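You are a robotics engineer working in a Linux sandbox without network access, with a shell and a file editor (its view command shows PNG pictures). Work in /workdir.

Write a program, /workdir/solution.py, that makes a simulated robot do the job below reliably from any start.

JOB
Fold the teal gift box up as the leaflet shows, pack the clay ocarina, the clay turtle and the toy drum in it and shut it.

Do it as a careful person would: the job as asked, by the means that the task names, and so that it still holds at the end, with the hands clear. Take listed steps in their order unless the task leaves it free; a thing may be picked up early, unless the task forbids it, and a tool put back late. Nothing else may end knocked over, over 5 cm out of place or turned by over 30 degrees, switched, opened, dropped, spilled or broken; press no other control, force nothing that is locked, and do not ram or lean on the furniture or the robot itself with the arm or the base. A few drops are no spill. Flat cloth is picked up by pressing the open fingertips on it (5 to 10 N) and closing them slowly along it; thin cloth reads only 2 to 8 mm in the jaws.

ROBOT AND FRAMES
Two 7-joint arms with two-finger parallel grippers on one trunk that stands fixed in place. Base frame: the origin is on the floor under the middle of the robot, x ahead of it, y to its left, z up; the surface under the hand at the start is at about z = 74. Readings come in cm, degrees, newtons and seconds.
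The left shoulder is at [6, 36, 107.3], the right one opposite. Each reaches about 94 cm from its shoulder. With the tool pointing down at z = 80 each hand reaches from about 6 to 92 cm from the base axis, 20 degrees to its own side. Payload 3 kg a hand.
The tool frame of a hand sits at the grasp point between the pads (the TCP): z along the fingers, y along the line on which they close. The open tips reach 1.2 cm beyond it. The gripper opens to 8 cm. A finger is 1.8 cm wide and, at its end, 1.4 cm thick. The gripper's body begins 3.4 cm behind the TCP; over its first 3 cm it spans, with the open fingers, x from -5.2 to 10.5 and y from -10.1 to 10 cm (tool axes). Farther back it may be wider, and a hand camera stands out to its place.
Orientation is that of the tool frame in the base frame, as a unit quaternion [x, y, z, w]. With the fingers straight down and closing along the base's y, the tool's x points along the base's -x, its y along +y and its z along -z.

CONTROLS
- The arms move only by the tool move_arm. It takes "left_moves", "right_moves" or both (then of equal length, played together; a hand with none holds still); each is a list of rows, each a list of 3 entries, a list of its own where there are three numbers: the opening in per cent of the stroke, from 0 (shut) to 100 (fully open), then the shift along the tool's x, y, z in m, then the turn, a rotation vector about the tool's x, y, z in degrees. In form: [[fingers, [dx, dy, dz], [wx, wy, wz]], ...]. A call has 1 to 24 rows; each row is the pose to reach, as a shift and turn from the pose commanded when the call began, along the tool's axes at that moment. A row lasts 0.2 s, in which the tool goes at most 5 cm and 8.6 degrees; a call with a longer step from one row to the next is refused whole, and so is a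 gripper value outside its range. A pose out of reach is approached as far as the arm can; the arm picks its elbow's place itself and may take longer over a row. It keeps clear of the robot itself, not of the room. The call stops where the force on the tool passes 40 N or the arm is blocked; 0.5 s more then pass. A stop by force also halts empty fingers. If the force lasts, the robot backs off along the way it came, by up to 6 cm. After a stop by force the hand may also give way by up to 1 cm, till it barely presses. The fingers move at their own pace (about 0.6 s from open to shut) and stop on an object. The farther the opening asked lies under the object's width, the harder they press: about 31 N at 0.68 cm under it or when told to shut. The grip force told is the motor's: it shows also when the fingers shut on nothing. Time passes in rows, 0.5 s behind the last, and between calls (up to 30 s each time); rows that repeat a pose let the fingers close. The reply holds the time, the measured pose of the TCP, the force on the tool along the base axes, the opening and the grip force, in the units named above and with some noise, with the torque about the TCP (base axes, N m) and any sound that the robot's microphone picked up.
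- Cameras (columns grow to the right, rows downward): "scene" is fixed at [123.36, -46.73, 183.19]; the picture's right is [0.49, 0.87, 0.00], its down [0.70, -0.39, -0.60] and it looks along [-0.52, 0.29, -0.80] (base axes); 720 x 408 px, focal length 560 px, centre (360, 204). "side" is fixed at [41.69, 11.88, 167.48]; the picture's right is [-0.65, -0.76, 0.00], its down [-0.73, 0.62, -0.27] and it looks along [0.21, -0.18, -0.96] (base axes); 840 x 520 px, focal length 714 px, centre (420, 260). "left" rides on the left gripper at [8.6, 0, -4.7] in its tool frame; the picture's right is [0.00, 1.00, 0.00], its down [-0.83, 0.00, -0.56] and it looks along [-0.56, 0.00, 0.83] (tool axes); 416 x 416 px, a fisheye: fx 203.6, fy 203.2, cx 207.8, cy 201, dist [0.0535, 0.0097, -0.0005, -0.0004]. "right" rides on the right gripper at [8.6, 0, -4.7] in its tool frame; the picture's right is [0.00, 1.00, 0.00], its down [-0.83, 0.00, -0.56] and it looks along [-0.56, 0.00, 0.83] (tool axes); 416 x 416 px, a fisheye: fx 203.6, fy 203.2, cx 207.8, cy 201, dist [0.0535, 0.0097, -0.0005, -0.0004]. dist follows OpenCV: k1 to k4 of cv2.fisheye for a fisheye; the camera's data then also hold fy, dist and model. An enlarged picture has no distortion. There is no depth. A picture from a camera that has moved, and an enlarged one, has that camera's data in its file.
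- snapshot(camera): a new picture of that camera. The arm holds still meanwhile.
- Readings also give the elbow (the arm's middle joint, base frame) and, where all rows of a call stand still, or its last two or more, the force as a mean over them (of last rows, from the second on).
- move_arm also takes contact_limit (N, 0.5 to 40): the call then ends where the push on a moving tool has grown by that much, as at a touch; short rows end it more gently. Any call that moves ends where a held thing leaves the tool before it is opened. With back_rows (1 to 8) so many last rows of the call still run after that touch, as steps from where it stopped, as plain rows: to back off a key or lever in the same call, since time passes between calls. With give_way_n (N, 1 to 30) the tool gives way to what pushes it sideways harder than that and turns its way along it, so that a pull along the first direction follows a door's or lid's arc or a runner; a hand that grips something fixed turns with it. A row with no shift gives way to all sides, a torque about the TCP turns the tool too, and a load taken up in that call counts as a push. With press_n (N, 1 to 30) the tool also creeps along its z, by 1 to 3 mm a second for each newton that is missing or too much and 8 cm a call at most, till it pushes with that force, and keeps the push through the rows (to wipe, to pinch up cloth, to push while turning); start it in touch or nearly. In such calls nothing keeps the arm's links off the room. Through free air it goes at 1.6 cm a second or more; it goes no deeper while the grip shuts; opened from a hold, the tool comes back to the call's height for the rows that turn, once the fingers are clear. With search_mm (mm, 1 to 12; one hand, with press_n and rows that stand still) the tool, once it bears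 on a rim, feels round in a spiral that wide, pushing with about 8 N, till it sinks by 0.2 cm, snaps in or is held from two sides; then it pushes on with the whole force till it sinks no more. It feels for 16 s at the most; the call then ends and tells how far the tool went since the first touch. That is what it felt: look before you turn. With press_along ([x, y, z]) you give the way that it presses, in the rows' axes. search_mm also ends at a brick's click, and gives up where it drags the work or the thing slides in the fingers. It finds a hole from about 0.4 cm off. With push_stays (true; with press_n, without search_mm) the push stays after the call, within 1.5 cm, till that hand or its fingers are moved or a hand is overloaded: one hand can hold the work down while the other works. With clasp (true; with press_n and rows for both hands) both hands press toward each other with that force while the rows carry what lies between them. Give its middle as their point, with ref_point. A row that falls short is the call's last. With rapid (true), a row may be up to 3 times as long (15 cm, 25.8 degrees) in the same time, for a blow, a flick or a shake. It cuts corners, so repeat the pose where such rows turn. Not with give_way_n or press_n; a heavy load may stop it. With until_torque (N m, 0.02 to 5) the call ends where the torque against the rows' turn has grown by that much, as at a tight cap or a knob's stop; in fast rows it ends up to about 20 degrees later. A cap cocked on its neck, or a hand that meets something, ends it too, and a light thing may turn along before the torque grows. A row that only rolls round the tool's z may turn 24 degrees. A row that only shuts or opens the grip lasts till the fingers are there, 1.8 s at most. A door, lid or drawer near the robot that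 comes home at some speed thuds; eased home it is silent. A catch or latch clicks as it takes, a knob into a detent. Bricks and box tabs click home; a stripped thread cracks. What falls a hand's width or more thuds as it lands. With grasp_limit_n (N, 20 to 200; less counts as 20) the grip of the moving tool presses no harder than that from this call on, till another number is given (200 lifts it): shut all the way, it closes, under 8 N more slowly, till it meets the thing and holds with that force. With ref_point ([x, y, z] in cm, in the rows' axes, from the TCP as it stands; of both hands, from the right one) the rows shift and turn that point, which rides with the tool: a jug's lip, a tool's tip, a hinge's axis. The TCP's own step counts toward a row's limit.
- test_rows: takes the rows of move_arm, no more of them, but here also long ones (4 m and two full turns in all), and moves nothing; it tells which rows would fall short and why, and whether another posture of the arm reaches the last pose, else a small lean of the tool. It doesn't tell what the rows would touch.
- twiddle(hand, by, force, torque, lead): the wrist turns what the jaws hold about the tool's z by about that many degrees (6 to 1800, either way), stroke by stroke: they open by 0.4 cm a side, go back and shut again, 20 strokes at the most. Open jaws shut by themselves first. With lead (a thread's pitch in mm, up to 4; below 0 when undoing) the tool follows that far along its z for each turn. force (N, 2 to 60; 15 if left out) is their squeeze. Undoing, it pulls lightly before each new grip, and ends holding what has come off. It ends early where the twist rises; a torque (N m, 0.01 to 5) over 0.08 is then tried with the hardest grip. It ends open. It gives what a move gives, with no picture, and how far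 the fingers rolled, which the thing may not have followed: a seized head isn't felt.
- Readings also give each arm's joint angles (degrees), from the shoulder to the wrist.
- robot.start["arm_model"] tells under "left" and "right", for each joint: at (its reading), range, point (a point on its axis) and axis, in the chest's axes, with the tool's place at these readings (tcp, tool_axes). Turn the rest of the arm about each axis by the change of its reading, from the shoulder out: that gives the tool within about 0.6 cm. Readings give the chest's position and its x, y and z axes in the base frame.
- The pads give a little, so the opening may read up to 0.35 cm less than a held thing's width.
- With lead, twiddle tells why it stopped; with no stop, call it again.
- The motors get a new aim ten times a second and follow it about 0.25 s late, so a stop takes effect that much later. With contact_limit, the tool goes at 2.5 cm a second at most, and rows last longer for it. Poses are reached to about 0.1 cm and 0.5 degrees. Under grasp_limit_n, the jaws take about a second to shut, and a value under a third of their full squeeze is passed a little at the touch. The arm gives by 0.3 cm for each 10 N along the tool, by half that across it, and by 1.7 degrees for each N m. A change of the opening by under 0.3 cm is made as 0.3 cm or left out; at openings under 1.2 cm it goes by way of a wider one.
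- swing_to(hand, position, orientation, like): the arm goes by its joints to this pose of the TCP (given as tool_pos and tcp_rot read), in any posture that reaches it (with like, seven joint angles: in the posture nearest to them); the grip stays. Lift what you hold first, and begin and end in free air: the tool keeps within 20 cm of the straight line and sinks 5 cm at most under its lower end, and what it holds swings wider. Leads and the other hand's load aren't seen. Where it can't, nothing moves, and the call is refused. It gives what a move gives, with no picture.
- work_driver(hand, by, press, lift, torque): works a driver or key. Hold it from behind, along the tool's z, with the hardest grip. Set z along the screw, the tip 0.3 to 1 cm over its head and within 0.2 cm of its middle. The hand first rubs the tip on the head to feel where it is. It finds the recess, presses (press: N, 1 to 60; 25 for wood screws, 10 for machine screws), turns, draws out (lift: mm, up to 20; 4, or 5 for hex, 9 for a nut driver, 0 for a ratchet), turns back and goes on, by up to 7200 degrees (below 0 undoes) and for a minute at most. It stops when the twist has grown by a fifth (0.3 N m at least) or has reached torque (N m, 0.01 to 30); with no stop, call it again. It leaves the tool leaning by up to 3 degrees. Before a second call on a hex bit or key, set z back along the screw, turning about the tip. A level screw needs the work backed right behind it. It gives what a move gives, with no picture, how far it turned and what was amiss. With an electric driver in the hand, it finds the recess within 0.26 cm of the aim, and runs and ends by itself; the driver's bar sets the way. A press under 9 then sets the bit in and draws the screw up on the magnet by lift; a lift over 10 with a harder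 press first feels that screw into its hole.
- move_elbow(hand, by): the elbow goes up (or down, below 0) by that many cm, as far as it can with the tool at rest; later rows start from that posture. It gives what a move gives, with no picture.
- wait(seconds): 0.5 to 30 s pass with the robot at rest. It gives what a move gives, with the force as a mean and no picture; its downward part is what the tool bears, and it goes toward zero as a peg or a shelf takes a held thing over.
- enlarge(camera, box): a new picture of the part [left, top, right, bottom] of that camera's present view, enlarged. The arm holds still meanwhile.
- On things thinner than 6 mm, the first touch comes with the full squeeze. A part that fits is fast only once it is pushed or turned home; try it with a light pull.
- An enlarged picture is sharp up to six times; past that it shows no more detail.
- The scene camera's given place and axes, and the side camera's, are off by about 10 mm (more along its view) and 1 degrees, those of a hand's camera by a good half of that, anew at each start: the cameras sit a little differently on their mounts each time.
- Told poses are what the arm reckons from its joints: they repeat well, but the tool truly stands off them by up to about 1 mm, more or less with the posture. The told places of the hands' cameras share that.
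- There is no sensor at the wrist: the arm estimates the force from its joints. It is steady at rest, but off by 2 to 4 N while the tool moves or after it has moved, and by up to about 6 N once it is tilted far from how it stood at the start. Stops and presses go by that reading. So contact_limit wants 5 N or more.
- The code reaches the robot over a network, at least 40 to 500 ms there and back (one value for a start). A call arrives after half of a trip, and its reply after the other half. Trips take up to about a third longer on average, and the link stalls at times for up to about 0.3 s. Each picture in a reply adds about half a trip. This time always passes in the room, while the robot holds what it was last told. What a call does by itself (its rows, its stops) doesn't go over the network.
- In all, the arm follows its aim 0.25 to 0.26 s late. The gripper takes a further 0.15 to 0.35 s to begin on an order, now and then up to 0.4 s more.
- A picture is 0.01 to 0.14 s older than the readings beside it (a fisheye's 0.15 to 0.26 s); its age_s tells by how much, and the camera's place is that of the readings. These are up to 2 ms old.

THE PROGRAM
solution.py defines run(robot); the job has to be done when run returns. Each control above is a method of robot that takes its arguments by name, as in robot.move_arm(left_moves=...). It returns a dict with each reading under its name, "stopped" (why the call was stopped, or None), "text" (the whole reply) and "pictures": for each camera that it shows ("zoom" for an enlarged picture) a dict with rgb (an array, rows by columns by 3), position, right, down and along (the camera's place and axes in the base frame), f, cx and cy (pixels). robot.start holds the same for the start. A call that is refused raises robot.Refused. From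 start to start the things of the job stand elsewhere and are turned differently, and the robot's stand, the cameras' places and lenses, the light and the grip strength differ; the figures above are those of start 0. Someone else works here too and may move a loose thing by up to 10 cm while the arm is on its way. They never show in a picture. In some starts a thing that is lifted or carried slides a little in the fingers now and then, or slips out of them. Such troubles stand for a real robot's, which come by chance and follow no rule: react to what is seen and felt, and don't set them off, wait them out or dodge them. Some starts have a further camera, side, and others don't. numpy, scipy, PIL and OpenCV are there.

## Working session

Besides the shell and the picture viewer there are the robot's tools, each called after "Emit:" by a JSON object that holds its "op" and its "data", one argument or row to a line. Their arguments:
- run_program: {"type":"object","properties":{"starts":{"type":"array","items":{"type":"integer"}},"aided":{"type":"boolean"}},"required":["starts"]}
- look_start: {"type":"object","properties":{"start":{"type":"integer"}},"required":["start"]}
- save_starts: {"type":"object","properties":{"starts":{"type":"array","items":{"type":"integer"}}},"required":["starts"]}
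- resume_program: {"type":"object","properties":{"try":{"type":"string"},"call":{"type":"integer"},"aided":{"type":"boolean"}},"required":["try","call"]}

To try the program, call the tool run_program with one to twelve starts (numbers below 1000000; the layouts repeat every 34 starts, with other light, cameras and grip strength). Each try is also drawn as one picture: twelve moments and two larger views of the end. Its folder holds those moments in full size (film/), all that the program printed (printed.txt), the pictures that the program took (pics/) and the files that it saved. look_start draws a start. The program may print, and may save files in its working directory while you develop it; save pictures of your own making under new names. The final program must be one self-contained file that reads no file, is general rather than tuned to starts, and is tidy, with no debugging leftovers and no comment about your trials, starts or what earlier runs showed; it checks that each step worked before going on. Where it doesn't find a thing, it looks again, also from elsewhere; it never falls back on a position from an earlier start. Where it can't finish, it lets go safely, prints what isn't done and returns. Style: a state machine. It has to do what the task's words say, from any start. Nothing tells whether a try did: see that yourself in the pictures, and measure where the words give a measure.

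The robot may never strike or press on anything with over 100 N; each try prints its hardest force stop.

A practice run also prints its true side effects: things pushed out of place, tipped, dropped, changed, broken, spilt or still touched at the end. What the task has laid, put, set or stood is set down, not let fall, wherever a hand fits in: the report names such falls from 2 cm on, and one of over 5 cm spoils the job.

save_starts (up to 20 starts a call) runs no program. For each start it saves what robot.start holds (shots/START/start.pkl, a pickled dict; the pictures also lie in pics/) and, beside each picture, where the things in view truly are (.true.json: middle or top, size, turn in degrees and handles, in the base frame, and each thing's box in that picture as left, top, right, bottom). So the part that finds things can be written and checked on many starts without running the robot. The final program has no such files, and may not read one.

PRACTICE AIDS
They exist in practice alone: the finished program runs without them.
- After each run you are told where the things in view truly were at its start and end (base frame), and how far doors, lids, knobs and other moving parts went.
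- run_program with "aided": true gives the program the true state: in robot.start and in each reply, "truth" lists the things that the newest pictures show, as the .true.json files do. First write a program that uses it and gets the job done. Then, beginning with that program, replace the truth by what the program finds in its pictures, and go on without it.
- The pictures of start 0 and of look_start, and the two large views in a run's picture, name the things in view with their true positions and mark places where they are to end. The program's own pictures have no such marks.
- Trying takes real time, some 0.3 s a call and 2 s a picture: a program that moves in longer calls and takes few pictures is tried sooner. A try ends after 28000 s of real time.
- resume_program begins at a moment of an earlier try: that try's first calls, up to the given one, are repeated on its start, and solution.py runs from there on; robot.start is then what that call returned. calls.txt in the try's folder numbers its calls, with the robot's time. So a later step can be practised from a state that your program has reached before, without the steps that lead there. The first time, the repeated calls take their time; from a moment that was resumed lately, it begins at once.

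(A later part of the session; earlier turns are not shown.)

```bash
cd /workdir && cat src/f_steps.py
```

```text
# ---------------------------------------------------------------- folding

def lifted(pose, by):
    return pose._replace(place=pose.place + vec(0, 0, by))


def over(pose, height):
    """That pose with the fingertips at this height over the table."""
    return lifted(pose, TABLE + height - pose.place[2] - TIP * pose.axes[2, 2])


class Crease:
    """One spot on a crease, with a panel of that length lying flat beyond it."""

    def __init__(self, box, way, at, length, beside):
        self.box, self.way, self.at, self.length, self.beside = box, way, at, length, vec(*beside)

    def point(self, out, z):
        return vec(*self.beside + (self.at + out) * unit(self.way), z)

    def on_panel(self, angle, radius):
        """How far out and up the panel's outer face is at that fold and radius."""
        return radius * unit(angle) + SKIN * vec(sind(angle), 1 - cosd(angle))

    def finger_back(self, out, z, head, tilt=0.0, lean=0.0):
        """The back of the shut fingers faces the crease; the hand tilts away from it."""
        sense = sind(self.way - head)
        return self.box.pose(self.point(out, z), head, lean, sense * tilt, aside=-sense * FINGER)

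    def finger_side(self, out, z, lean, ahead=HALF_WIDTH):
        """The side of the shut fingers faces the crease; the camera faces away from it."""
        return self.box.pose(self.point(out, z), self.way, lean, ahead=-ahead)


class Folder:
    """The hand movements that fold the box. Each takes the box as it was last seen."""

    def __init__(self, arms):
        self.arms = arms

    def hold(self, hand, pose, force):
        """Comes down on the card and keeps it pressed to the table."""
        self.arms.go(hand, lifted(pose, 0.6))
        self.arms.touch(hand, lifted(pose, -0.9))
        self.arms.press(hand, force, stay=True)
        if abs(self.arms.measured(hand).place[2] - pose.place[2]) > 0.9:
            raise Failed('the %s hand found nothing to hold down' % hand)

    def take_wall(self, hand, pose, force=30):
        if not 0.12 < self.arms.grip(hand, pose, force) < 0.7:
            raise Failed('the %s hand did not get hold of the card' % hand)

    def lift_edge(self, hand, crease, head, bite, top=48):
        """Feels for a flat panel's edge, bites into it and raises it, so that it then stays off the table."""
        arms, edge = self.arms, crease.length
        out = crease.box.axes @ vec(*unit(crease.way), 0)
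        ready = crease.finger_back(edge + 0.9, 0.05, head)
        arms.go(hand, over(ready, 12), crease.finger_back(edge + 1.1, 1.5, head))
        if arms.touch(hand, ready):
            raise Failed('something lies in the way of the %s hand' % hand)
        free = arms.force(hand)
        for _ in range(4):
            arms.touch(hand, crease.finger_back(edge - 1.2, 0.05, head), step=0.15)
            felt = edge + 0.9 + (arms.measured(hand).place - ready.place) @ out
            arms.go(hand, crease.finger_back(felt - bite, 0.05, head))
            if (arms.force(hand) - free) @ out > 3.3:
                break
        else:
            raise Failed('the %s hand did not feel the edge' % hand)
        crease.at += felt - edge
        arms.go(hand, *[crease.finger_back(*crease.on_panel(a, edge - bite) + (0, 0.05), head,
                                           np.interp(a, (10, 50), (0, 15))) for a in steps(0, top, 3)])
        arms.go(hand, crease.finger_back(edge + 1, 2.2, head, 10), step=1)

    def push_over(self, hand, crease, finger, top, press=0):
        """Gets under a raised panel and folds it to that angle. finger(out, z, angle) gives the poses."""
        def at(angle):
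            radius = crease.length - np.interp(angle, (15, 50, 90, 150), (0.25, 0.8, 1.2, 1.3))
            return finger(*crease.on_panel(angle, radius) - (0, np.interp(angle, (15, 50, 75), (0.6, 0.4, 0))), angle)

        self.arms.go(hand, finger(crease.length + 1, 2.2, 15), finger(crease.length + 0.8, 0.5, 15), at(15))
        self.arms.go(hand, *map(at, steps(15, top, 4.5)))
        if press:
            self.arms.press(hand, press)
        self.arms.go(hand, *map(at, steps(top, 70 if press else 45, 10)))
        self.arms.go(hand, self.arms.raised(hand, 6))

    def slide(self, box, goal):
        """Moves the box to a new stand: by pressing on it while it is flat, later by a side wall."""
        arms, stands = self.arms, [box, *sweep(box, goal)]
        flat = min(box.folds['left side'], box.folds['right side']) < 55

        def way(hand):
            if flat:
                return [stand.pose((0, 4, 2 * SKIN), 90, opening=8) for stand in stands]
            slant = 90 - box.folds[hand + ' side']
            return [stand.pose((SIDE[hand] * (SIDE_AT + 3 * sind(slant)), 0, 3.1), 90, 0, -SIDE[hand] * slant)
                    for stand in stands]

        hand = min(HANDS, key=lambda hand: max(stretch(hand, pose) for pose in way(hand)))
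        start, *rest = way(hand)
        self.stand_aside(OTHER[hand])
        if flat:
            arms.go(hand, over(start, 14), lifted(start, 0.7))
            arms.touch(hand, lifted(start, -0.9))
            arms.press(hand, 9)
            sunk = arms.aim[hand].place[2] - start.place[2]
            arms.go(hand, *[lifted(pose, sunk) for pose in rest], step=0.8, turn=2, press_n=9)
            arms.go(hand, arms.raised(hand, 3), step=1)
        else:
            arms.go(hand, over(start, 16)._replace(opening=3.5), start._replace(opening=3.5))
            self.take_wall(hand, start)
            arms.go(hand, *rest, step=0.8, turn=2)
            arms.go(hand, *[rest[-1]._replace(opening=3.0)] * 2)

    def stand_aside(self, hand):
        self.arms.go(hand, Frame(0, 0).pose((48, 36 * SIDE[hand], 35), 180 - 90 * SIDE[hand], opening=8))

    def start_side(self, box, hand):
        other, crease = OTHER[hand], Crease(box, outward(hand), SIDE_AT, WALL, (0, 0))
        holding = box.pose((3.5 * SIDE[other], 0, 0.45), outward(other), 8, 0, 2)
        self.arms.move({hand: [crease.finger_back(WALL + 2, 12, 90)], other: [over(holding, 12)]})
        self.hold(other, holding, 18)
        self.lift_edge(hand, crease, 90, 0.27, 52)
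        self.arms.move({each: [over(self.arms.aim[each], 12)] for each in HANDS})

    def fold_sides(self, box):
        """Folds both sides in against each other, far past upright, since they spring back."""
        creases = {hand: Crease(box, outward(hand), SIDE_AT, WALL, (0, 0)) for hand in HANDS}

        def arc(angles, **options):
            ways = {hand: [] for hand in HANDS}
            for hand, crease in creases.items():
                for angle in angles:
                    radius = np.interp(angle, (20, 50, 90, 150), (WALL - 0.3, WALL - 0.8, 3.3, 2.6))
                    out, z = crease.on_panel(angle, radius) - (0, np.interp(angle, (20, 50, 70), (0.6, 0.4, 0)))
                    ways[hand].append(crease.finger_side(out, z, 8, np.interp(angle, (130, 170), (0.9, 0.7))))
            self.arms.move(ways, **options)

        self.arms.move({hand: [crease.finger_side(WALL + 1.5, 12, 8), crease.finger_side(WALL + 0.5, 1.0, 8)]
                        for hand, crease in creases.items()})
        arc(steps(15, 130, 5))
        arc(steps(130, 170, 3), contact_limit=30)
        arc(steps(140, 60, 8))

    def fold_ears(self, box, hand, ends):
        """One open hand sweeps a side's ears in, its inner finger backing the wall; the other holds the far side."""
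        arms, s, other = self.arms, SIDE[hand], OTHER[hand]

        def holding(slant, opening=0.0):
            return box.pose((-s * (SIDE_AT + 2.6 * sind(slant)), 0, SKIN + 2.6 * cosd(slant)), 90, 0, s * slant, opening)

        def spanning(end, inner, outer):
            inner, outer = vec(*inner) * (s, end), vec(*outer) * (s, end)
            head = np.degrees(np.arctan2(*(outer - inner)[::-1] * end)) - 90 * s
            return box.pose((*(inner + outer) / 2, 2.6), head, 8 * cosd(outward(hand) - head),
                            8 * sind(outward(hand) - head), np.linalg.norm(outer - inner) - 1.3)

        arms.move({hand: [box.pose((14 * s, 0, 13), outward(hand), 12, 0, 6.5)], other: [over(holding(8, 5), 12)]})
        arms.go(other, holding(8, 5))
        self.take_wall(other, holding(8))
        arms.go(other, lifted(holding(20), -0.1), turn=4)
        for end in ends:
            way = [spanning(end, *fingers) for fingers in (
                ((5.9, 3), (11, 10.3)), ((6.65, 3), (9.3, 10.3)), ((6.65, 2.5), (7, 10.6)), ((6.65, 2), (5, 10)),
                ((6.4, 0.5), (4.4, 8.2)), ((6, -2), (4.4, 5.6)), ((6, -3.5), (5.2, 4.2)), ((6, -4.5), (6, 3.4)))]
            arms.go(hand, lifted(way[0], 6), way[0])
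            arms.go(hand, *way[1:], way[-1], step=0.9, turn=4)
            arms.go(hand, *way[-2:2:-1], lifted(way[3], 6), step=1.5)
        arms.go(hand, box.pose((15 * s, 0, 14), outward(hand), 12, 0, 6.5))
        arms.go(other, holding(8), *[holding(8, 4)] * 3, turn=4)

    def hold_lid_flat(self, box, hand):
        pose = box.pose((2.5 * SIDE[hand], 16.5, 0.6), 90, 6, -6 * SIDE[hand], 5)
        self.arms.go(hand, over(pose, 14))
        self.hold(hand, pose, 22)

    def curl_front(self, box):
        """Stands the inner wall up, to have a handle for the front wall."""
        hand, other = roles(box)
        head, crease = outward(hand), Crease(box, 270, 12.45, INNER_EDGE - 12.45, (0, 0))
        self.hold_lid_flat(box, other)
        self.arms.go(hand, crease.finger_back(crease.length + 1, 14, head))
        if box.folds['wall top'] + box.folds['inner wall'] < 14:
            self.lift_edge(hand, crease, head, 0.22)
        self.push_over(hand, crease, lambda out, z, angle: crease.finger_back(
            out, z, head, np.interp(angle, (15, 60, 100), (8, 15, 10))), 100)

    def raise_front(self, box):
        """Grips the inner wall and carries the front wall up by it."""
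        arms, (hand, other) = self.arms, roles(box)

        def pose(y, z, opening, tilt=0.0):
            return box.pose((0, y, z), outward(hand), 0, SIDE[hand] * tilt, opening)

        def carried(angle):
            tilt = np.interp(angle, (0, 30, 90), (0, 10, 15))
            y = -END_AT - WALL * cosd(angle) + np.interp(angle, (0, 20, 70, 90), (-0.33, 0, 0.18, 0))
            return pose(y + 2.25 * sind(tilt), SKIN + WALL * sind(angle) + 2.25 * cosd(tilt), 0, tilt)

        self.hold_lid_flat(box, other)
        arms.go(hand, pose(-13.9, 14, 8), pose(-13.9, 2.2, 8))
        arms.go(hand, *[pose(-12.6 - opening / 6, 2.4 - opening / 40, opening) for opening in steps(8, 1, 0.5)])
        self.take_wall(hand, carried(0))
        arms.go(hand, *map(carried, steps(0, 87, 3)))
        arms.go(hand, *[pose(-7 - opening / 2, 7.6, opening) for opening in steps(0, 8, 1)], pose(-11, 14, 8))

    def lock_front(self, box):
        """Sweeps the inner wall over the ears and down into the tray, and pinches it to the front wall."""
        arms, (hand, other) = self.arms, roles(box)
        s = SIDE[hand]

        def holding(slant, opening):
            return box.pose((-s * (SIDE_AT + 3.2 * sind(slant)), 4, 3.3), 90, 22, s * slant, opening)

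        def sweeping(y, z):
            return box.pose((3 * s, y, z), outward(hand), 10, 0, 4.6, aside=s * (2.3 + FINGER))

        def pinching(opening):
            return box.pose((3 * s, -6.83, 2.1), outward(hand), 10, 0, opening)

        arms.go(other, over(holding(5, 5), 14), holding(5, 5))
        self.take_wall(other, holding(2, 0), 60)
        arms.go(hand, sweeping(-15, 14), sweeping(-14.5, 7.3))
        arms.go(hand, *[sweeping(*point) for point in ((-11, 7.6), (-9, 8), (-6, 7.9), (-3.5, 7), (-3, 5.8), (-3, 4.5),
                                                       (-3.2, 3.2), (-3.6, 2.1))], step=0.45)
        arms.go(hand, *map(pinching, np.repeat((3.6, 2.8, 2.0, 1.6, 1.2, 0.8), 3)), grasp_limit_n=30)
        thickness = arms.grip(hand, pinching(0), 30)
        arms.go(hand, *[pinching(3)] * 3, over(pinching(3), 14))
        arms.go(other, *[holding(2, 4)] * 3, over(holding(2, 4), 14))
        if not 0.7 < thickness < 1.15:
            raise Failed('the inner wall does not lie against the front wall')

    def click_tabs(self, box):
        """Presses on the wall top over each tab. Tells whether the tabs were heard to go home."""
        arms, hand = self.arms, roles(box)[0]
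        for u in (4, -4):
            pose = box.pose((u * SIDE[hand], -6.7, WALL + 0.3), 90)
            arms.go(hand, over(pose, 12), lifted(pose, 0.9))
            arms.touch(hand, lifted(pose, -0.6), step=0.15)
            arms.press(hand, 16)
            arms.go(hand, arms.raised(hand, 3))

    def lid_holder(self, box, hand, y, angle, clear=0.0):
        """The pose that holds the lid at y while it slopes by that angle."""
        s, radius = SIDE[hand], y - END_AT
        point = vec(END_AT, 0.45) + radius * unit(angle) + clear * unit(angle + 90)
        return box.pose((4.4 * s, *point), outward(hand), 10, -s * min(angle, 30), 4)

    def hold_lid(self, box, hand, y, slope=0.0):
        """Presses the lid, which may slope up, flat to the table."""
        way = [self.lid_holder(box, hand, y, angle) for angle in steps(slope + 12, 5, 4)]
        self.arms.go(hand, over(way[0], 18), *way)
        self.hold(hand, self.lid_holder(box, hand, y, 0, 0.15), 24)

    def release_lid(self, box, hand, y, slope):
        self.arms.go(hand, *[self.lid_holder(box, hand, y, angle) for angle in steps(0, slope + 8, 3)],
                     self.lid_holder(box, hand, y, slope + 8, 8))

    def hold_front(self, box, hand, lean):
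        """Holds the tray down by one finger on the front wall's top."""
        pose = box.pose((6 * SIDE[hand], -7, WALL + 0.45), 270, lean, 0, 8, aside=-4.7 * SIDE[hand])
        self.arms.go(hand, over(pose, 16))
        self.hold(hand, pose, 15)

    def bend_flap(self, box, at=FLAP_AT):
        """Folds the flap just past upright: it has to stay springy to hold the lid shut. The lid must be held."""
        hand = roles(box)[1]
        head, crease = outward(hand), Crease(box, 90, at, FLAP, (4.4 * SIDE[hand], 0))
        self.arms.go(hand, crease.finger_back(FLAP + 1.5, 16, head))
        if box.folds['flap'] < 14:
            self.lift_edge(hand, crease, head, 0.4)
        self.push_over(hand, crease, lambda out, z, angle: crease.finger_back(
            out, z, head, np.interp(angle, (15, 50, 100), (8, 15, 10)), np.interp(angle, (50, 90), (0, 8))), 100)

    def raise_back(self, box):
        """Grips the flap and carries the back wall upright by it, then lets the lid sink back."""
        arms, (other, hand) = self.arms, roles(box)
        s = SIDE[hand]

        def carried(angle, bend=0.0, opening=0.0):
            tilt = np.interp(angle, (0, 40), (0, 12))
            point = vec(END_AT, SKIN) + WALL * unit(angle) + (LID - 0.05) * unit(angle + bend) + 1.5 * unit(90 + tilt)
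            return box.pose((3 * s, point[0] + opening / 8, point[1]), outward(hand), 10, -s * tilt, opening)

        self.hold_front(box, other, 15)
        arms.go(hand, over(carried(0, 0, 8), 14), carried(0, 0, 8), *[carried(0, 0, o) for o in steps(8, 1, 0.5)])
        self.take_wall(hand, carried(0))
        arms.go(hand, *[carried(angle, min(6, 0.3 * angle)) for angle in steps(0, 92, 2)])
        arms.go(hand, *map(carried, steps(92, 32, 4)))
        arms.go(hand, carried(32, 0, 3), *[carried(32, 0, 7)] * 2, lifted(carried(32, 0, 7), 7))

    def fold_lid_parts(self, box, flap, wings):
        """With the lid pressed flat, folds the flap and the wings. The wings go right over, to stay upright."""
        slope = box.folds['back wall'] + box.folds['lid']
        holder, y = None, 16.8
        if flap:
            holder = roles(box)[0]
            self.hold_lid(box, holder, y, slope)
            self.bend_flap(box, FLAP_AT - 0.15)
        for hand in wings:
            if holder != OTHER[hand]:
                y = 19
                self.hold_lid(box, OTHER[hand], y, 0 if holder else slope)
                holder = OTHER[hand]
                self.arms.go(hand, over(self.arms.aim[hand], 12) if self.arms.tips(hand)[2] < TABLE + 12
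                             else self.arms.aim[hand])
            crease = Crease(box, outward(hand), WING_AT, WING, (0, 20.2))
            if box.folds[hand + ' wing'] < 14:
                self.lift_edge(hand, crease, 90, 0.27)
            else:
                self.arms.go(hand, crease.finger_side(WING + 1, 14, 9))
            self.push_over(hand, crease, lambda out, z, _: crease.finger_side(out, z, 9), 165, 14)
        self.arms.go(OTHER[holder], box.pose((-18 * SIDE[holder], 14, 16), outward(OTHER[holder])))
        self.release_lid(box, holder, y, slope)

    def shut(self, box):
        """Swings the lid over by its flap, bends the flap in against a backstop and pushes the lid home."""
        arms, (other, hand) = self.arms, roles(box)
        s = SIDE[hand]

        def on_lid(back, lid, inset):
            return vec(END_AT, SKIN) + WALL * unit(back) + (LID - inset) * unit(back + lid) + SKIN * unit(back + lid - 90)

        def on_flap(back, lid, flap, out):
            return (on_lid(back, lid, 0) - SKIN * unit(back + lid - 90)
                    + out * unit(back + lid + flap) + SKIN * unit(back + lid + flap - 90))

        def pose(point, tilt, opening, aside):
            return box.pose((3 * s, *point), outward(hand), 8, s * tilt, opening, aside=s * aside)

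        def pushing(back, lid, flap, tilt, opening):
            pad = back + lid + flap > 180 - tilt
            return pose(on_flap(back, lid, flap, 3.4 - FINGER * pad), tilt, opening, -opening / 2 - FINGER * (not pad))

        def tucking(back, lid, flap, inset, hover):
            point = on_flap(back, lid, flap, 2.2)
            span = point - on_lid(back, lid, inset) - hover * unit(back + lid - 90)
            return pose(point, np.degrees(np.arctan2(span[1], -span[0])), np.linalg.norm(span), -np.linalg.norm(span) / 2)

        def closing(back, lid, tilt, opening):
            return pose(on_lid(back, lid, 2.6), tilt, opening, opening / 2)

        def through(shape, *keys, **options):
            way = []
            for a, b in zip(vec(*keys), vec(*keys[1:])):
                count = int(max(abs(sum(b[:2] - a[:2])) / 2.5, abs(b[2] - a[2]) / 5)) + 1
                way += [shape(*a + (b - a) * share) for share in steps(0, 1, 1 / count)]
            return arms.go(hand, *way, **options)

        def backstop(y, z, u=0.0, lean=33):
            return box.pose((s * u, y, z), 90, lean, 0, 8)

        back, lid, flap = (box.folds[name] for name in ('back wall', 'lid', 'flap'))
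        first, last = (back, lid, flap, 10, 2), (89, 54, 57, -16, 3.6)
        if back + lid < 110:
            self.hold_front(box, other, 22)
            behind = pushing(*first)._replace(place=pushing(*first).place + 1.5 * box.axes[:, 1])
            arms.go(hand, lifted(behind, 8), behind, pushing(*first))
            keys = [(back + 6, lid + 5, flap + 8, 12, 2), (48, 16, 60, 15, 3), (70, 22, 62, 15, 3.6)]
            through(pushing, first, keys[0], *[key for key in keys[1:] if sum(key[:2]) > back + lid + 18],
                    (88, 30, 61, 10, 3.6))
            arms.go(other, arms.raised(other, 1), box.pose((-14 * s, -9, 9), 270, 22, 0, 8, aside=4.7 * s))
            through(pushing, (88, 30, 61, 10, 3.6), last)
        else:
            arms.go(hand, lifted(pushing(*last), 12))
            arms.go(hand, pushing(*last), step=0.6)
        arms.go(other, box.pose((-26 * s, 2, 14), outward(other), opening=8), backstop(14, 12, -22, 10),
                backstop(12.5, 6), backstop(10, 4))
        arms.go(other, backstop(8.05, 4), step=0.4)
        through(tucking, (89, 54, 57, 0.8, 0.8), (89, 56, 70, 1.2, 0.7), (89, 58, 85, 1.8, 0.4), (89, 60, 107, 2.4, 0.2),
                (89, 68, 107, 2.6, 0))
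        jammed = through(tucking, (89, 68, 107, 2.6, 0), (89, 77, 107, 2.6, 0), contact_limit=14)
        if not jammed:
            through(closing, (89, 77, -35, 3.1), (89, 78, -12, 4), (89, 80, 5, 4.6))
        arms.go(other, backstop(11, 4.2), backstop(14, 14, -20, 10))
        if jammed:
            raise Failed('the flap caught on the front wall')
        through(closing, (89, 80, 5, 4.6), (88.5, 86, 5, 4.6), (88.5, 92.5, 4, 4.6), step=0.2)
        arms.go(hand, arms.raised(hand, 1.5), step=0.4)
```

```bash
cd /workdir && cat src/g_job.py dev/hook.py lo.sh build.py
```

```text
# ---------------------------------------------------------------- the job

WIDE, CLOSE = [53, 46, 363, 356], [128, 116, 288, 276]      # parts of a hand camera's picture
SIDES = ['left side', 'right side']
EARS = [hand + end for hand in HANDS for end in (' back ear', ' front ear')]
FRONT = ['front wall', 'wall top', 'inner wall']
TOP = ['back wall', 'lid', 'flap', 'left wing', 'right wing']
OVERVIEWS = [{'left': ((62, 15, 30), 180, -34), 'right': ((59, -15, 30), 180, -34)},
             {'left': ((64, 8, 29), 0, 0), 'right': ((67, -24, 29), 0, 0)},
             {'left': ((70, 12, 30), 90, -10), 'right': ((70, -18, 30), 270, 10)}]


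class Job:
    """The state machine. Each state acts, looks at the result and names the state that follows."""

    def __init__(self, robot):
        self.robot = robot
        self.arms = Arms(robot)
        self.folder = Folder(self.arms)
        self.mounts = {hand: np.zeros(6) for hand in HANDS}
        self.box = self.desk = None
        self.toys = {}
        self.loose = []         # creases that may have moved since the last look
        self.expected = {}      # where the step under way should leave them

    # -- looking

    def view(self, hand, part=WIDE):
        picture = self.robot.enlarge(camera=hand, box=part)['pictures']['zoom']
        view = View(hand, picture, self.arms.measured(hand).axes)
        view.mount(self.mounts[hand])
        return view

    def rise(self):
        """Takes both hands straight up, clear of the box."""
        low = [hand for hand in HANDS if self.arms.tips(hand)[2] < TABLE + 15]
        if low:
            self.arms.move({hand: [over(self.arms.aim[hand], 16)] for hand in low})

    def views_from(self, poses):
        self.rise()
        self.arms.move({hand: [pose] * 3 for hand, pose in poses.items()})
        return [self.view(hand) for hand in HANDS]

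    def overview(self, index):
        return self.views_from({hand: Frame(0, 0).pose(*spot, opening=8) for hand, spot in OVERVIEWS[index].items()})

    def views_of_box(self):
        span = self.box.local(self.box.refolded(self.expected).edges())[:, 1]
        return self.views_from({hand: self.box.pose((15 * SIDE[hand], (span.min() + span.max()) / 2, 28),
                                                    outward(hand), opening=8) for hand in HANDS})

    def match(self, views):
        """The box that explains these views best, starting from what was last seen and what was expected."""
        guesses = [self.box.refolded(self.expected), self.box][:2 if self.expected else 1]
        best = min((fit_box(views, guess, self.loose) for guess in guesses), key=lambda box: misfit(views, box))
        if misfit(views, best) > 0.06:
            found = [fit_box(views, box, self.loose) for guess in guesses for box in search_box(views, guess.folds)]
            best = min([best, *found], key=lambda box: misfit(views, box))
        return best

    def look(self):
        """Finds the box and the toys anew. A box that has moved far is looked at again from its new place."""
        for attempt in range(4):
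            views = self.views_of_box() if attempt != 2 else self.overview(0)
            found = self.match(views)
            good = misfit(views, found) < 0.15
            moved = np.linalg.norm((found.origin - self.box.origin))
            if good:
                self.box, self.expected = found, {}
                self.see_toys(views)
                if moved < 5 and attempt != 2:
                    return
        raise Failed('the box is not to be made out')

    def see_toys(self, views):
        """Notes where the toys are; one that these views don't show keeps its place."""
        seen = {name: find_toy(views, kind, self.desk, self.box) for name, kind in KINDS.items()}
        self.toys.update({name: toy for name, toy in seen.items() if toy})
        return [name for name, toy in seen.items() if toy]

    def folded(self, names, least):
        return all(self.box.folds[name] > least for name in names)

    # -- states

    def survey(self):
        """Finds the flat blank, and by it the true mounts of the cameras; then the table and the toys."""
        views = self.overview(0)
        found = search_box(views, {})
        if not found:
            found = search_box(self.overview(2), {})
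        if not found:
            raise Failed('the blank is not in sight')
        self.box = min(found, key=lambda box: misfit(views, box))
        views += self.views_of_box() + self.overview(1)
        box, mounts = calibrate(views, self.box)
        if max(np.median(np.abs(view.gaps(box, view.skyline(box)))) for view in views) > 0.8:
            raise Failed('the views of the blank disagree')
        self.box, self.mounts, self.desk = box, mounts, Desk(views, box)
        self.see_toys(views)
        return 'place'

    def site(self, phase, *later, always=False):
        """Slides the box if the phase can't well be done where it stands. Tells whether it did."""
        siting = Siting(self.box, self.desk, self.toys)
        trouble = siting.trouble(self.box.stand, phase) + lack(6, abs(self.box.stand[2] - siting.yaw))
        if trouble < 1.2 and not always:
            return False
        goal = siting.best(phase, later)
        if np.abs(goal - self.box.stand).max() < 1.5 or not always and siting.trouble(goal, phase) > trouble - 0.8:
            return False
        self.folder.slide(self.box, goal)
        self.box = Box(*goal, self.box.folds)
        self.look()
        return True

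    def place(self):
        return 'place' if self.site('tray', 'lid', 'shut', always=True) and self.site('tray', 'lid', 'shut') else 'sides'

    def sides(self):
        self.loose = SIDES
        if self.site('tray', 'lid', 'shut'):
            return 'sides'
        flat = [hand for hand in ('right', 'left') if not self.folded([hand + ' side'], 12)]
        if flat:
            self.expected = {hand + ' side': 20 for hand in flat}
            for hand in flat:
                self.folder.start_side(self.box, hand)
        else:
            self.expected = dict.fromkeys(SIDES, 82)
            self.folder.fold_sides(self.box)
        self.look()
        return 'ears' if self.folded(SIDES, 73) else 'sides'

    def ears(self):
        self.loose = SIDES + EARS
        for hand in ('right', 'left'):
            ends = {end: hand + name for end, name in ((1, ' back ear'), (-1, ' front ear'))
                    if not self.folded([hand + name], 62)}
            if ends:
                if not self.site('tray', 'lid', 'shut'):
                    self.expected = dict.fromkeys(ends.values(), 84)
                    self.folder.fold_ears(self.box, hand, ends)
                    self.look()
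                return 'ears'
        return 'front wall'

    def front_wall(self):
        self.loose = SIDES + FRONT
        folds = self.box.folds
        if folds['front wall'] > 22:
            return 'inner wall'
        if self.site('tray', 'lid', 'shut'):
            return 'front wall'
        if folds['wall top'] + folds['inner wall'] < 30:
            self.expected = {'wall top': 32, 'inner wall': 13}
            self.folder.curl_front(self.box)
        else:
            self.expected = {'front wall': 40}
            self.folder.raise_front(self.box)
        self.look()
        return 'front wall'

    def inner_wall(self):
        self.expected = dict.fromkeys(SIDES + EARS + FRONT, 90)
        self.folder.lock_front(self.box)
        self.box, self.loose = self.box.refolded(self.expected), SIDES + ['front wall']
        self.look()
        return 'tabs' if self.folded(['front wall'], 80) else 'inner wall'

    def tabs(self):
        self.folder.click_tabs(self.box)
        self.look()
        return 'back wall' if self.arms.clicks else 'inner wall'

    def back_wall(self):
        self.loose = TOP
        if self.folded(['back wall'], 13):
            return 'lid parts'
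        if self.site('lid', 'shut'):
            return 'back wall'
        if not self.folded(['flap'], 30):
            self.expected = {'flap': 50}
            self.folder.hold_lid(self.box, roles(self.box)[0], 16.8)
            self.folder.bend_flap(self.box)
        else:
            self.expected = {'back wall': 23, 'lid': 8, 'flap': 30}
            self.folder.raise_back(self.box)
        self.look()
        return 'back wall'

    def lid_parts(self):
        flap = not self.folded(['flap'], 42)
        wings = [hand for hand in roles(self.box) if not self.folded([hand + ' wing'], 86)]
        if not flap and not wings:
            return 'pack'
        if not self.site('lid', 'shut'):
            self.expected = {'flap': 50, 'left wing': 97, 'right wing': 97}
            self.folder.fold_lid_parts(self.box, flap, wings)
            self.look()
        return 'lid parts'

    def unpacked(self):
        return [name for name in KINDS if name not in self.toys or not stowed(name, self.toys[name], self.box, 0.4)]

    def pack(self):
        if not self.unpacked():
            return 'shut'
        name = self.unpacked()[0]
        if name not in self.toys:
            if not any(name in self.see_toys(self.overview(index)) for index in range(len(OVERVIEWS))):
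                raise Failed('the %s is not in sight' % name)
        else:
            self.lay_in(name, *self.pick_up(name))
            self.look()
        return 'pack'

    def surroundings(self, name):
        others = {other: toy for other, toy in self.toys.items() if other != name}
        return others, np.vstack([self.desk.obstacles, self.box.edges(), toy_points(others)])

    def pick_up(self, name):
        """Goes to the toy, takes a last close look at it and grips it. Gives the hand and where it is to go."""
        arms = self.arms
        others, points = self.surroundings(name)
        slots = {hand: slot(name, hand, self.box, others, points) for hand in HANDS}
        ways = grasps(name, self.toys[name], points)
        hand = min(ways, key=lambda hand: ways[hand][0] + slots[hand][0])
        pose = ways[hand][1]
        self.folder.stand_aside(OTHER[hand])
        above = pose._replace(place=pose.place - 9 * pose.axes[:, 2])
        arms.go(hand, over(above, 20), above, above, above)
        planned = self.toys.pop(name)
        toy = find_toy([self.view(hand, CLOSE)], KINDS[name], self.desk, self.box)
        if toy:
            self.toys[name] = toy
        if not toy or np.linalg.norm(toy.place - planned.place) > 1.5:
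            raise Failed('the %s is not where it was seen' % name)
        pose = pose._replace(place=pose.place + toy.place - planned.place)
        arms.go(hand, pose._replace(place=pose.place - 2.8 * pose.axes[:, 2]), step=2.5)
        if arms.touch(hand, pose, step=0.5) and arms.aim[hand].place[2] > pose.place[2] + 0.7:
            raise Failed('the fingers met something beside the %s' % name)
        if arms.grip(hand, arms.aim[hand], 22) < 2.5:
            raise Failed('the %s was missed' % name)
        return hand, slots[hand][1]

    def lay_in(self, name, hand, goal):
        arms, width = self.arms, self.arms.opening(hand)
        _, points = self.surroundings(name)
        start, goal = arms.aim[hand], goal._replace(opening=0.0)
        for height in np.arange(7.5, 18, 1.5):
            way = [over(start, height), over(goal, height)]
            if all(clearance(pose._replace(opening=width), points, KINDS[name].radius) > 1
                   for pose in arms.between(hand, *way)):
                break
        del self.toys[name]
        arms.go(hand, *way, step=2.5, turn=7)
        arms.go(hand, lifted(goal, 1.5), step=1.5)
        if arms.opening(hand) < 2.5:
            raise Failed('the %s has slipped out' % name)
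        arms.touch(hand, lifted(goal, -0.6), step=0.25)
        arms.go(hand, *[arms.aim[hand]._replace(opening=min(8.0, arms.opening(hand) + 0.9))] * 4)
        arms.go(hand, arms.raised(hand, 6), step=1.5)

    def is_shut(self):
        return self.box.folds['back wall'] + self.box.folds['lid'] > 174

    def shut(self):
        if self.site('shut'):
            return 'shut'
        self.expected = {'back wall': 89, 'lid': 91, 'flap': 90}
        self.folder.shut(self.box)
        self.look()
        return 'done' if self.is_shut() else 'shut'

    # -- running

    def let_go(self):
        """After a mishap: opens the fingers a little and lifts both hands clear."""
        for hand in HANDS:
            try:
                if self.arms.tips(hand)[2] < TABLE + 15:
                    eased = self.arms.raised(hand, 0, min(8.0, self.arms.opening(hand) + 1))
                    self.arms.go(hand, eased, eased, over(eased, 16), step=2)
            except (Failed, self.robot.Refused) as error:
                print('While letting go:', error)

    def run(self, state='survey'):
        visits = Counter()
        while state != 'done':
            visits[state] += 1
            if visits[state] > VISITS[state]:
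                self.let_go()
                print('Not done:', ', '.join(list(VISITS)[list(VISITS).index(state):]))
                return
            try:
                if self.arms.upset and self.desk:
                    self.look()
                self.arms.upset = False
                state = getattr(self, state.replace(' ', '_'))()
            except (Failed, self.robot.Refused) as error:
                print('Trouble with %s: %s' % (state, error))
                self.let_go()
                self.arms.upset = True
        print('The box is folded, packed and shut.')


VISITS = {'survey': 4, 'place': 4, 'sides': 9, 'ears': 8, 'front wall': 8, 'inner wall': 4, 'tabs': 3, 'back wall': 9,
          'lid parts': 6, 'pack': 14, 'shut': 5}


def run(robot):
    Job(robot).run()


# ======== development hook (not part of the final program)
import pickle, base64, traceback, time
np.set_printoptions(precision=2, suppress=True, linewidth=200)
LOG=open('log.txt','w',buffering=1)
_print=print
def log(*a): LOG.write(' '.join(str(x) for x in a)+'\n')
def print(*a): log('##',*a); _print(*a)
SHORT={n:''.join(w[0] for w in n.split()) for n in CREASES}; SHORT.update({'lid':'l','flap':'f'})
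class Spy:
    def __init__(s,robot):
        s.r=robot; s.start=robot.start; s.Refused=robot.Refused; s.T={}; s.fresh=set(); s.n=CALL0; s.job=None; s.take(robot.start); s.time=robot.start.get('time_s',0)
    def take(s,r):
        for t in r.get('truth',[]): s.T[t['name']]=t; s.fresh.add(t['name'])
        s.time=r.get('time_s',getattr(s,'time',0)); return r
    def folds(s,only=None):
        b=s.T.get('teal gift box'); out={}
        if not b: return out
        for n,t in s.T.items():
            if 'now' in t and n.startswith('teal gift box ') and (only is None or n in only):
                k=n[14:].replace('lid wing','wing').replace('lid flap','flap')
                if b['yaw']>0: k=k.replace('left','L').replace('right','left').replace('L','right')
                out[k]=t['now']
        return out
    def enlarge(s,**k): s.n+=1; return s.take(s.r.enlarge(**k))
    def wait(s,**k): s.n+=1; return s.take(s.r.wait(**k))
    def move_arm(s,**k):
        s.n+=1; before=s.folds(); r=s.take(s.r.move_arm(**k)); j=s.job; o=''
        who=[f.name for f in traceback.extract_stack()[:-1] if f.name not in ('go','move','_send','run','<module>','state','<genexpr>')][-2:]
        for h in HANDS:
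            if h+'_moves' in k or np.linalg.norm(r[h+'_contact_force'])>30:
                F=j.box or Frame(0,0); R=Rotation.from_quat(r[h+'_tcp_rot']).as_matrix()
                o+=' %s(%.2f %.2f %.2f|%.0f %.0f %.0f|%.1f)'%(h[0].upper(),*F.local(vec(*r[h+'_tool_pos'])+TIP*R[:,2]),*vec(*r[h+'_contact_force'])@F.axes,r[h+'_opening'])
        b=s.T.get('teal gift box')
        if b and j.box:
            p=j.box.local(b['centre'])
            if abs(p[:2]).max()>0.25 or b.get('tilt'): o+=' box %.1f %.1f t%s'%(*p[:2],b.get('tilt'))
        o+=' '+' '.join('%s=%.0f'%(SHORT[n],a) for n,a in s.folds().items() if abs(a-before.get(n,0))>2)
        ex=[l for l in r['text'].split('\n') if l.strip() and not l.startswith(('time_s','left_','right_','chest','left joints','right joints','stops so far'))]
        ex=[l[:110] for l in ex if 'as much' not in l and 'press_n' not in k or l.startswith('heard')]
        log('  %d t%.0f'%(s.n,s.time),'/'.join(who)+('*' if r['stopped'] else ''),o,*ex)
        return r
def run(robot):
    spy=Spy(robot); job=Job(spy); spy.job=job; state0='survey'; looks=[]
    if RESUME:
        st=pickle.loads(base64.b64decode(RESUME)); state0=st['state']; job.mounts=st['mounts']; job.loose=st['loose']; job.box=Box(*st['stand'],st['folds'])
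        job.toys={n:Toy(*t) for n,t in st['toys'].items()}; job.desk=Desk.__new__(Desk); job.desk.__dict__.update(st['desk']); job.arms.clicks=st['clicks']; job.arms.upset=st.get('upset',False)
    view0=job.view
    def view(hand,part=WIDE):
        r=spy.enlarge(camera=hand,box=part); p=r['pictures']['zoom']; v=View(hand,p,job.arms.measured(hand).axes); v.mount(job.mounts[hand])
        v.raw=dict(hand=hand,picture=p,axes=v.tool_axes,mount=job.mounts[hand],n=spy.n)
        if part!=WIDE or job.desk is None: pickle.dump(dict(v.raw,truth=dict(spy.T)),open('view%03d.pkl'%spy.n,'wb'))
        return v
    job.view=view
    match0=job.match
    def match(views):
        t=time.process_time(); b=match0(views); tb=spy.T.get('teal gift box'); tf=spy.folds()
        pickle.dump(dict(views=[v.raw for v in views],stand=job.box.stand,folds=job.box.folds,expected=job.expected,loose=job.loose,truth=dict(spy.T),true_folds=tf),open('look%03d.pkl'%spy.n,'wb'))
        o='LOOK %d (%.1f %.1f %.1f) mis %.3f cpu %.1f'%(spy.n,*b.stand,misfit(views,b),time.process_time()-t)
        if tb: o+=' err %.2f %.2f %.1f'%(*b.local(tb['centre'])[:2],(b.stand[2]-tb['yaw']+180)%360-180)
        log(o,' '.join('%s=%.0f%s'%(SHORT[n],b.folds[n],'/%.0f'%tf[n] if n in tf else '') for n in job.loose))
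        if USE_TRUTH and tb:
            good=np.abs(b.local(tb['centre'])[:2]).max()<0.35 and abs((b.stand[2]-tb['yaw']+180)%360-180)<1.3
            return Box(*(b.stand if good else (*tb['centre'][:2],tb['yaw'])),{**b.folds,**tf})
        return b
    job.match=match
    see0=job.see_toys
    def see(views):
        out=see0(views); log('TOYS',*['%s%s(%.1f %.1f)%s'%(n[-7:].split()[-1][:3],'' if n in out else '?',*job.box.local(t.place)[:2],'e%.1f'%np.linalg.norm(t.place[:2]-spy.T[n]['centre'][:2]) if n in spy.T else '') for n,t in job.toys.items()]); return out
    job.see_toys=see
    def wrap(name):
        fn=getattr(job,name.replace(' ','_'))
        def state():
            log('STATE',name,'call',spy.n,'t%.0f'%spy.time)
            if job.desk: pickle.dump(dict(state=name,mounts=job.mounts,loose=job.loose,stand=job.box.stand,folds=job.box.folds,toys={n:tuple(t) for n,t in job.toys.items()},desk=job.desk.__dict__,clicks=job.arms.clicks),open('ck%03d.pkl'%spy.n,'wb'))
            nxt=fn()
            if name=='survey': log('DESK',job.desk.near,job.desk.right,job.box.stand,job.mounts,spy.T.get('teal gift box'))
            return 'done' if nxt==STOP_AT else nxt
        setattr(job,name.replace(' ','_'),state)
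    for name in VISITS: wrap(name)
    if MAX_TROUBLE:
        go0=job.let_go; count=[0]
        def let_go():
            go0(); count[0]+=1
            if count[0]>=MAX_TROUBLE: job.look(); raise StopIteration
        job.let_go=let_go
    try: job.run(state0)
    except StopIteration: log('STOPPED')
    except Exception: log(traceback.format_exc()); raise
    log('END t%.0f'%spy.time,' '.join('%s=%.0f'%(SHORT[n],a) for n,a in spy.folds().items()))
#!/bin/bash
# lo.sh RUN_start [regex]  : summary lines (or those matching) of a run's log
for d in runs/$1*; do echo "== $d"; grep -E "${2:-^(STATE|LOOK|##|END|STOP|Trace|[A-Za-z]*Error)}" $d/log.txt | cut -c1-${3:-200}; done
#!/usr/bin/env python3
"""build.py final | dev [truth] [stop=STATE] [trouble=N] [ck=RUNDIR:CALL]"""
import sys,glob,base64
src=''.join(open(f).read() for f in sorted(glob.glob('/workdir/src/*.py')))
a=sys.argv[1:]; kv=dict(x.split('=') for x in a if '=' in x)
if a[0]=='dev':
    res,c0=None,0
    if 'ck' in kv:
        d,c0=kv['ck'].split(':'); res=base64.b64encode(open('/workdir/runs/%s/ck%03d.pkl'%(d,int(c0)),'rb').read()).decode()
    src+='\n\nUSE_TRUTH=%r; STOP_AT=%r; MAX_TROUBLE=%s; CALL0=%s; RESUME=%r\n'%('truth' in a,kv.get('stop'),kv.get('trouble',0),c0,res)+open('/workdir/dev/hook.py').read()
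compile(src,'solution.py','exec'); open('/workdir/solution.py','w').write(src); print(len(src.splitlines()),'lines')
```

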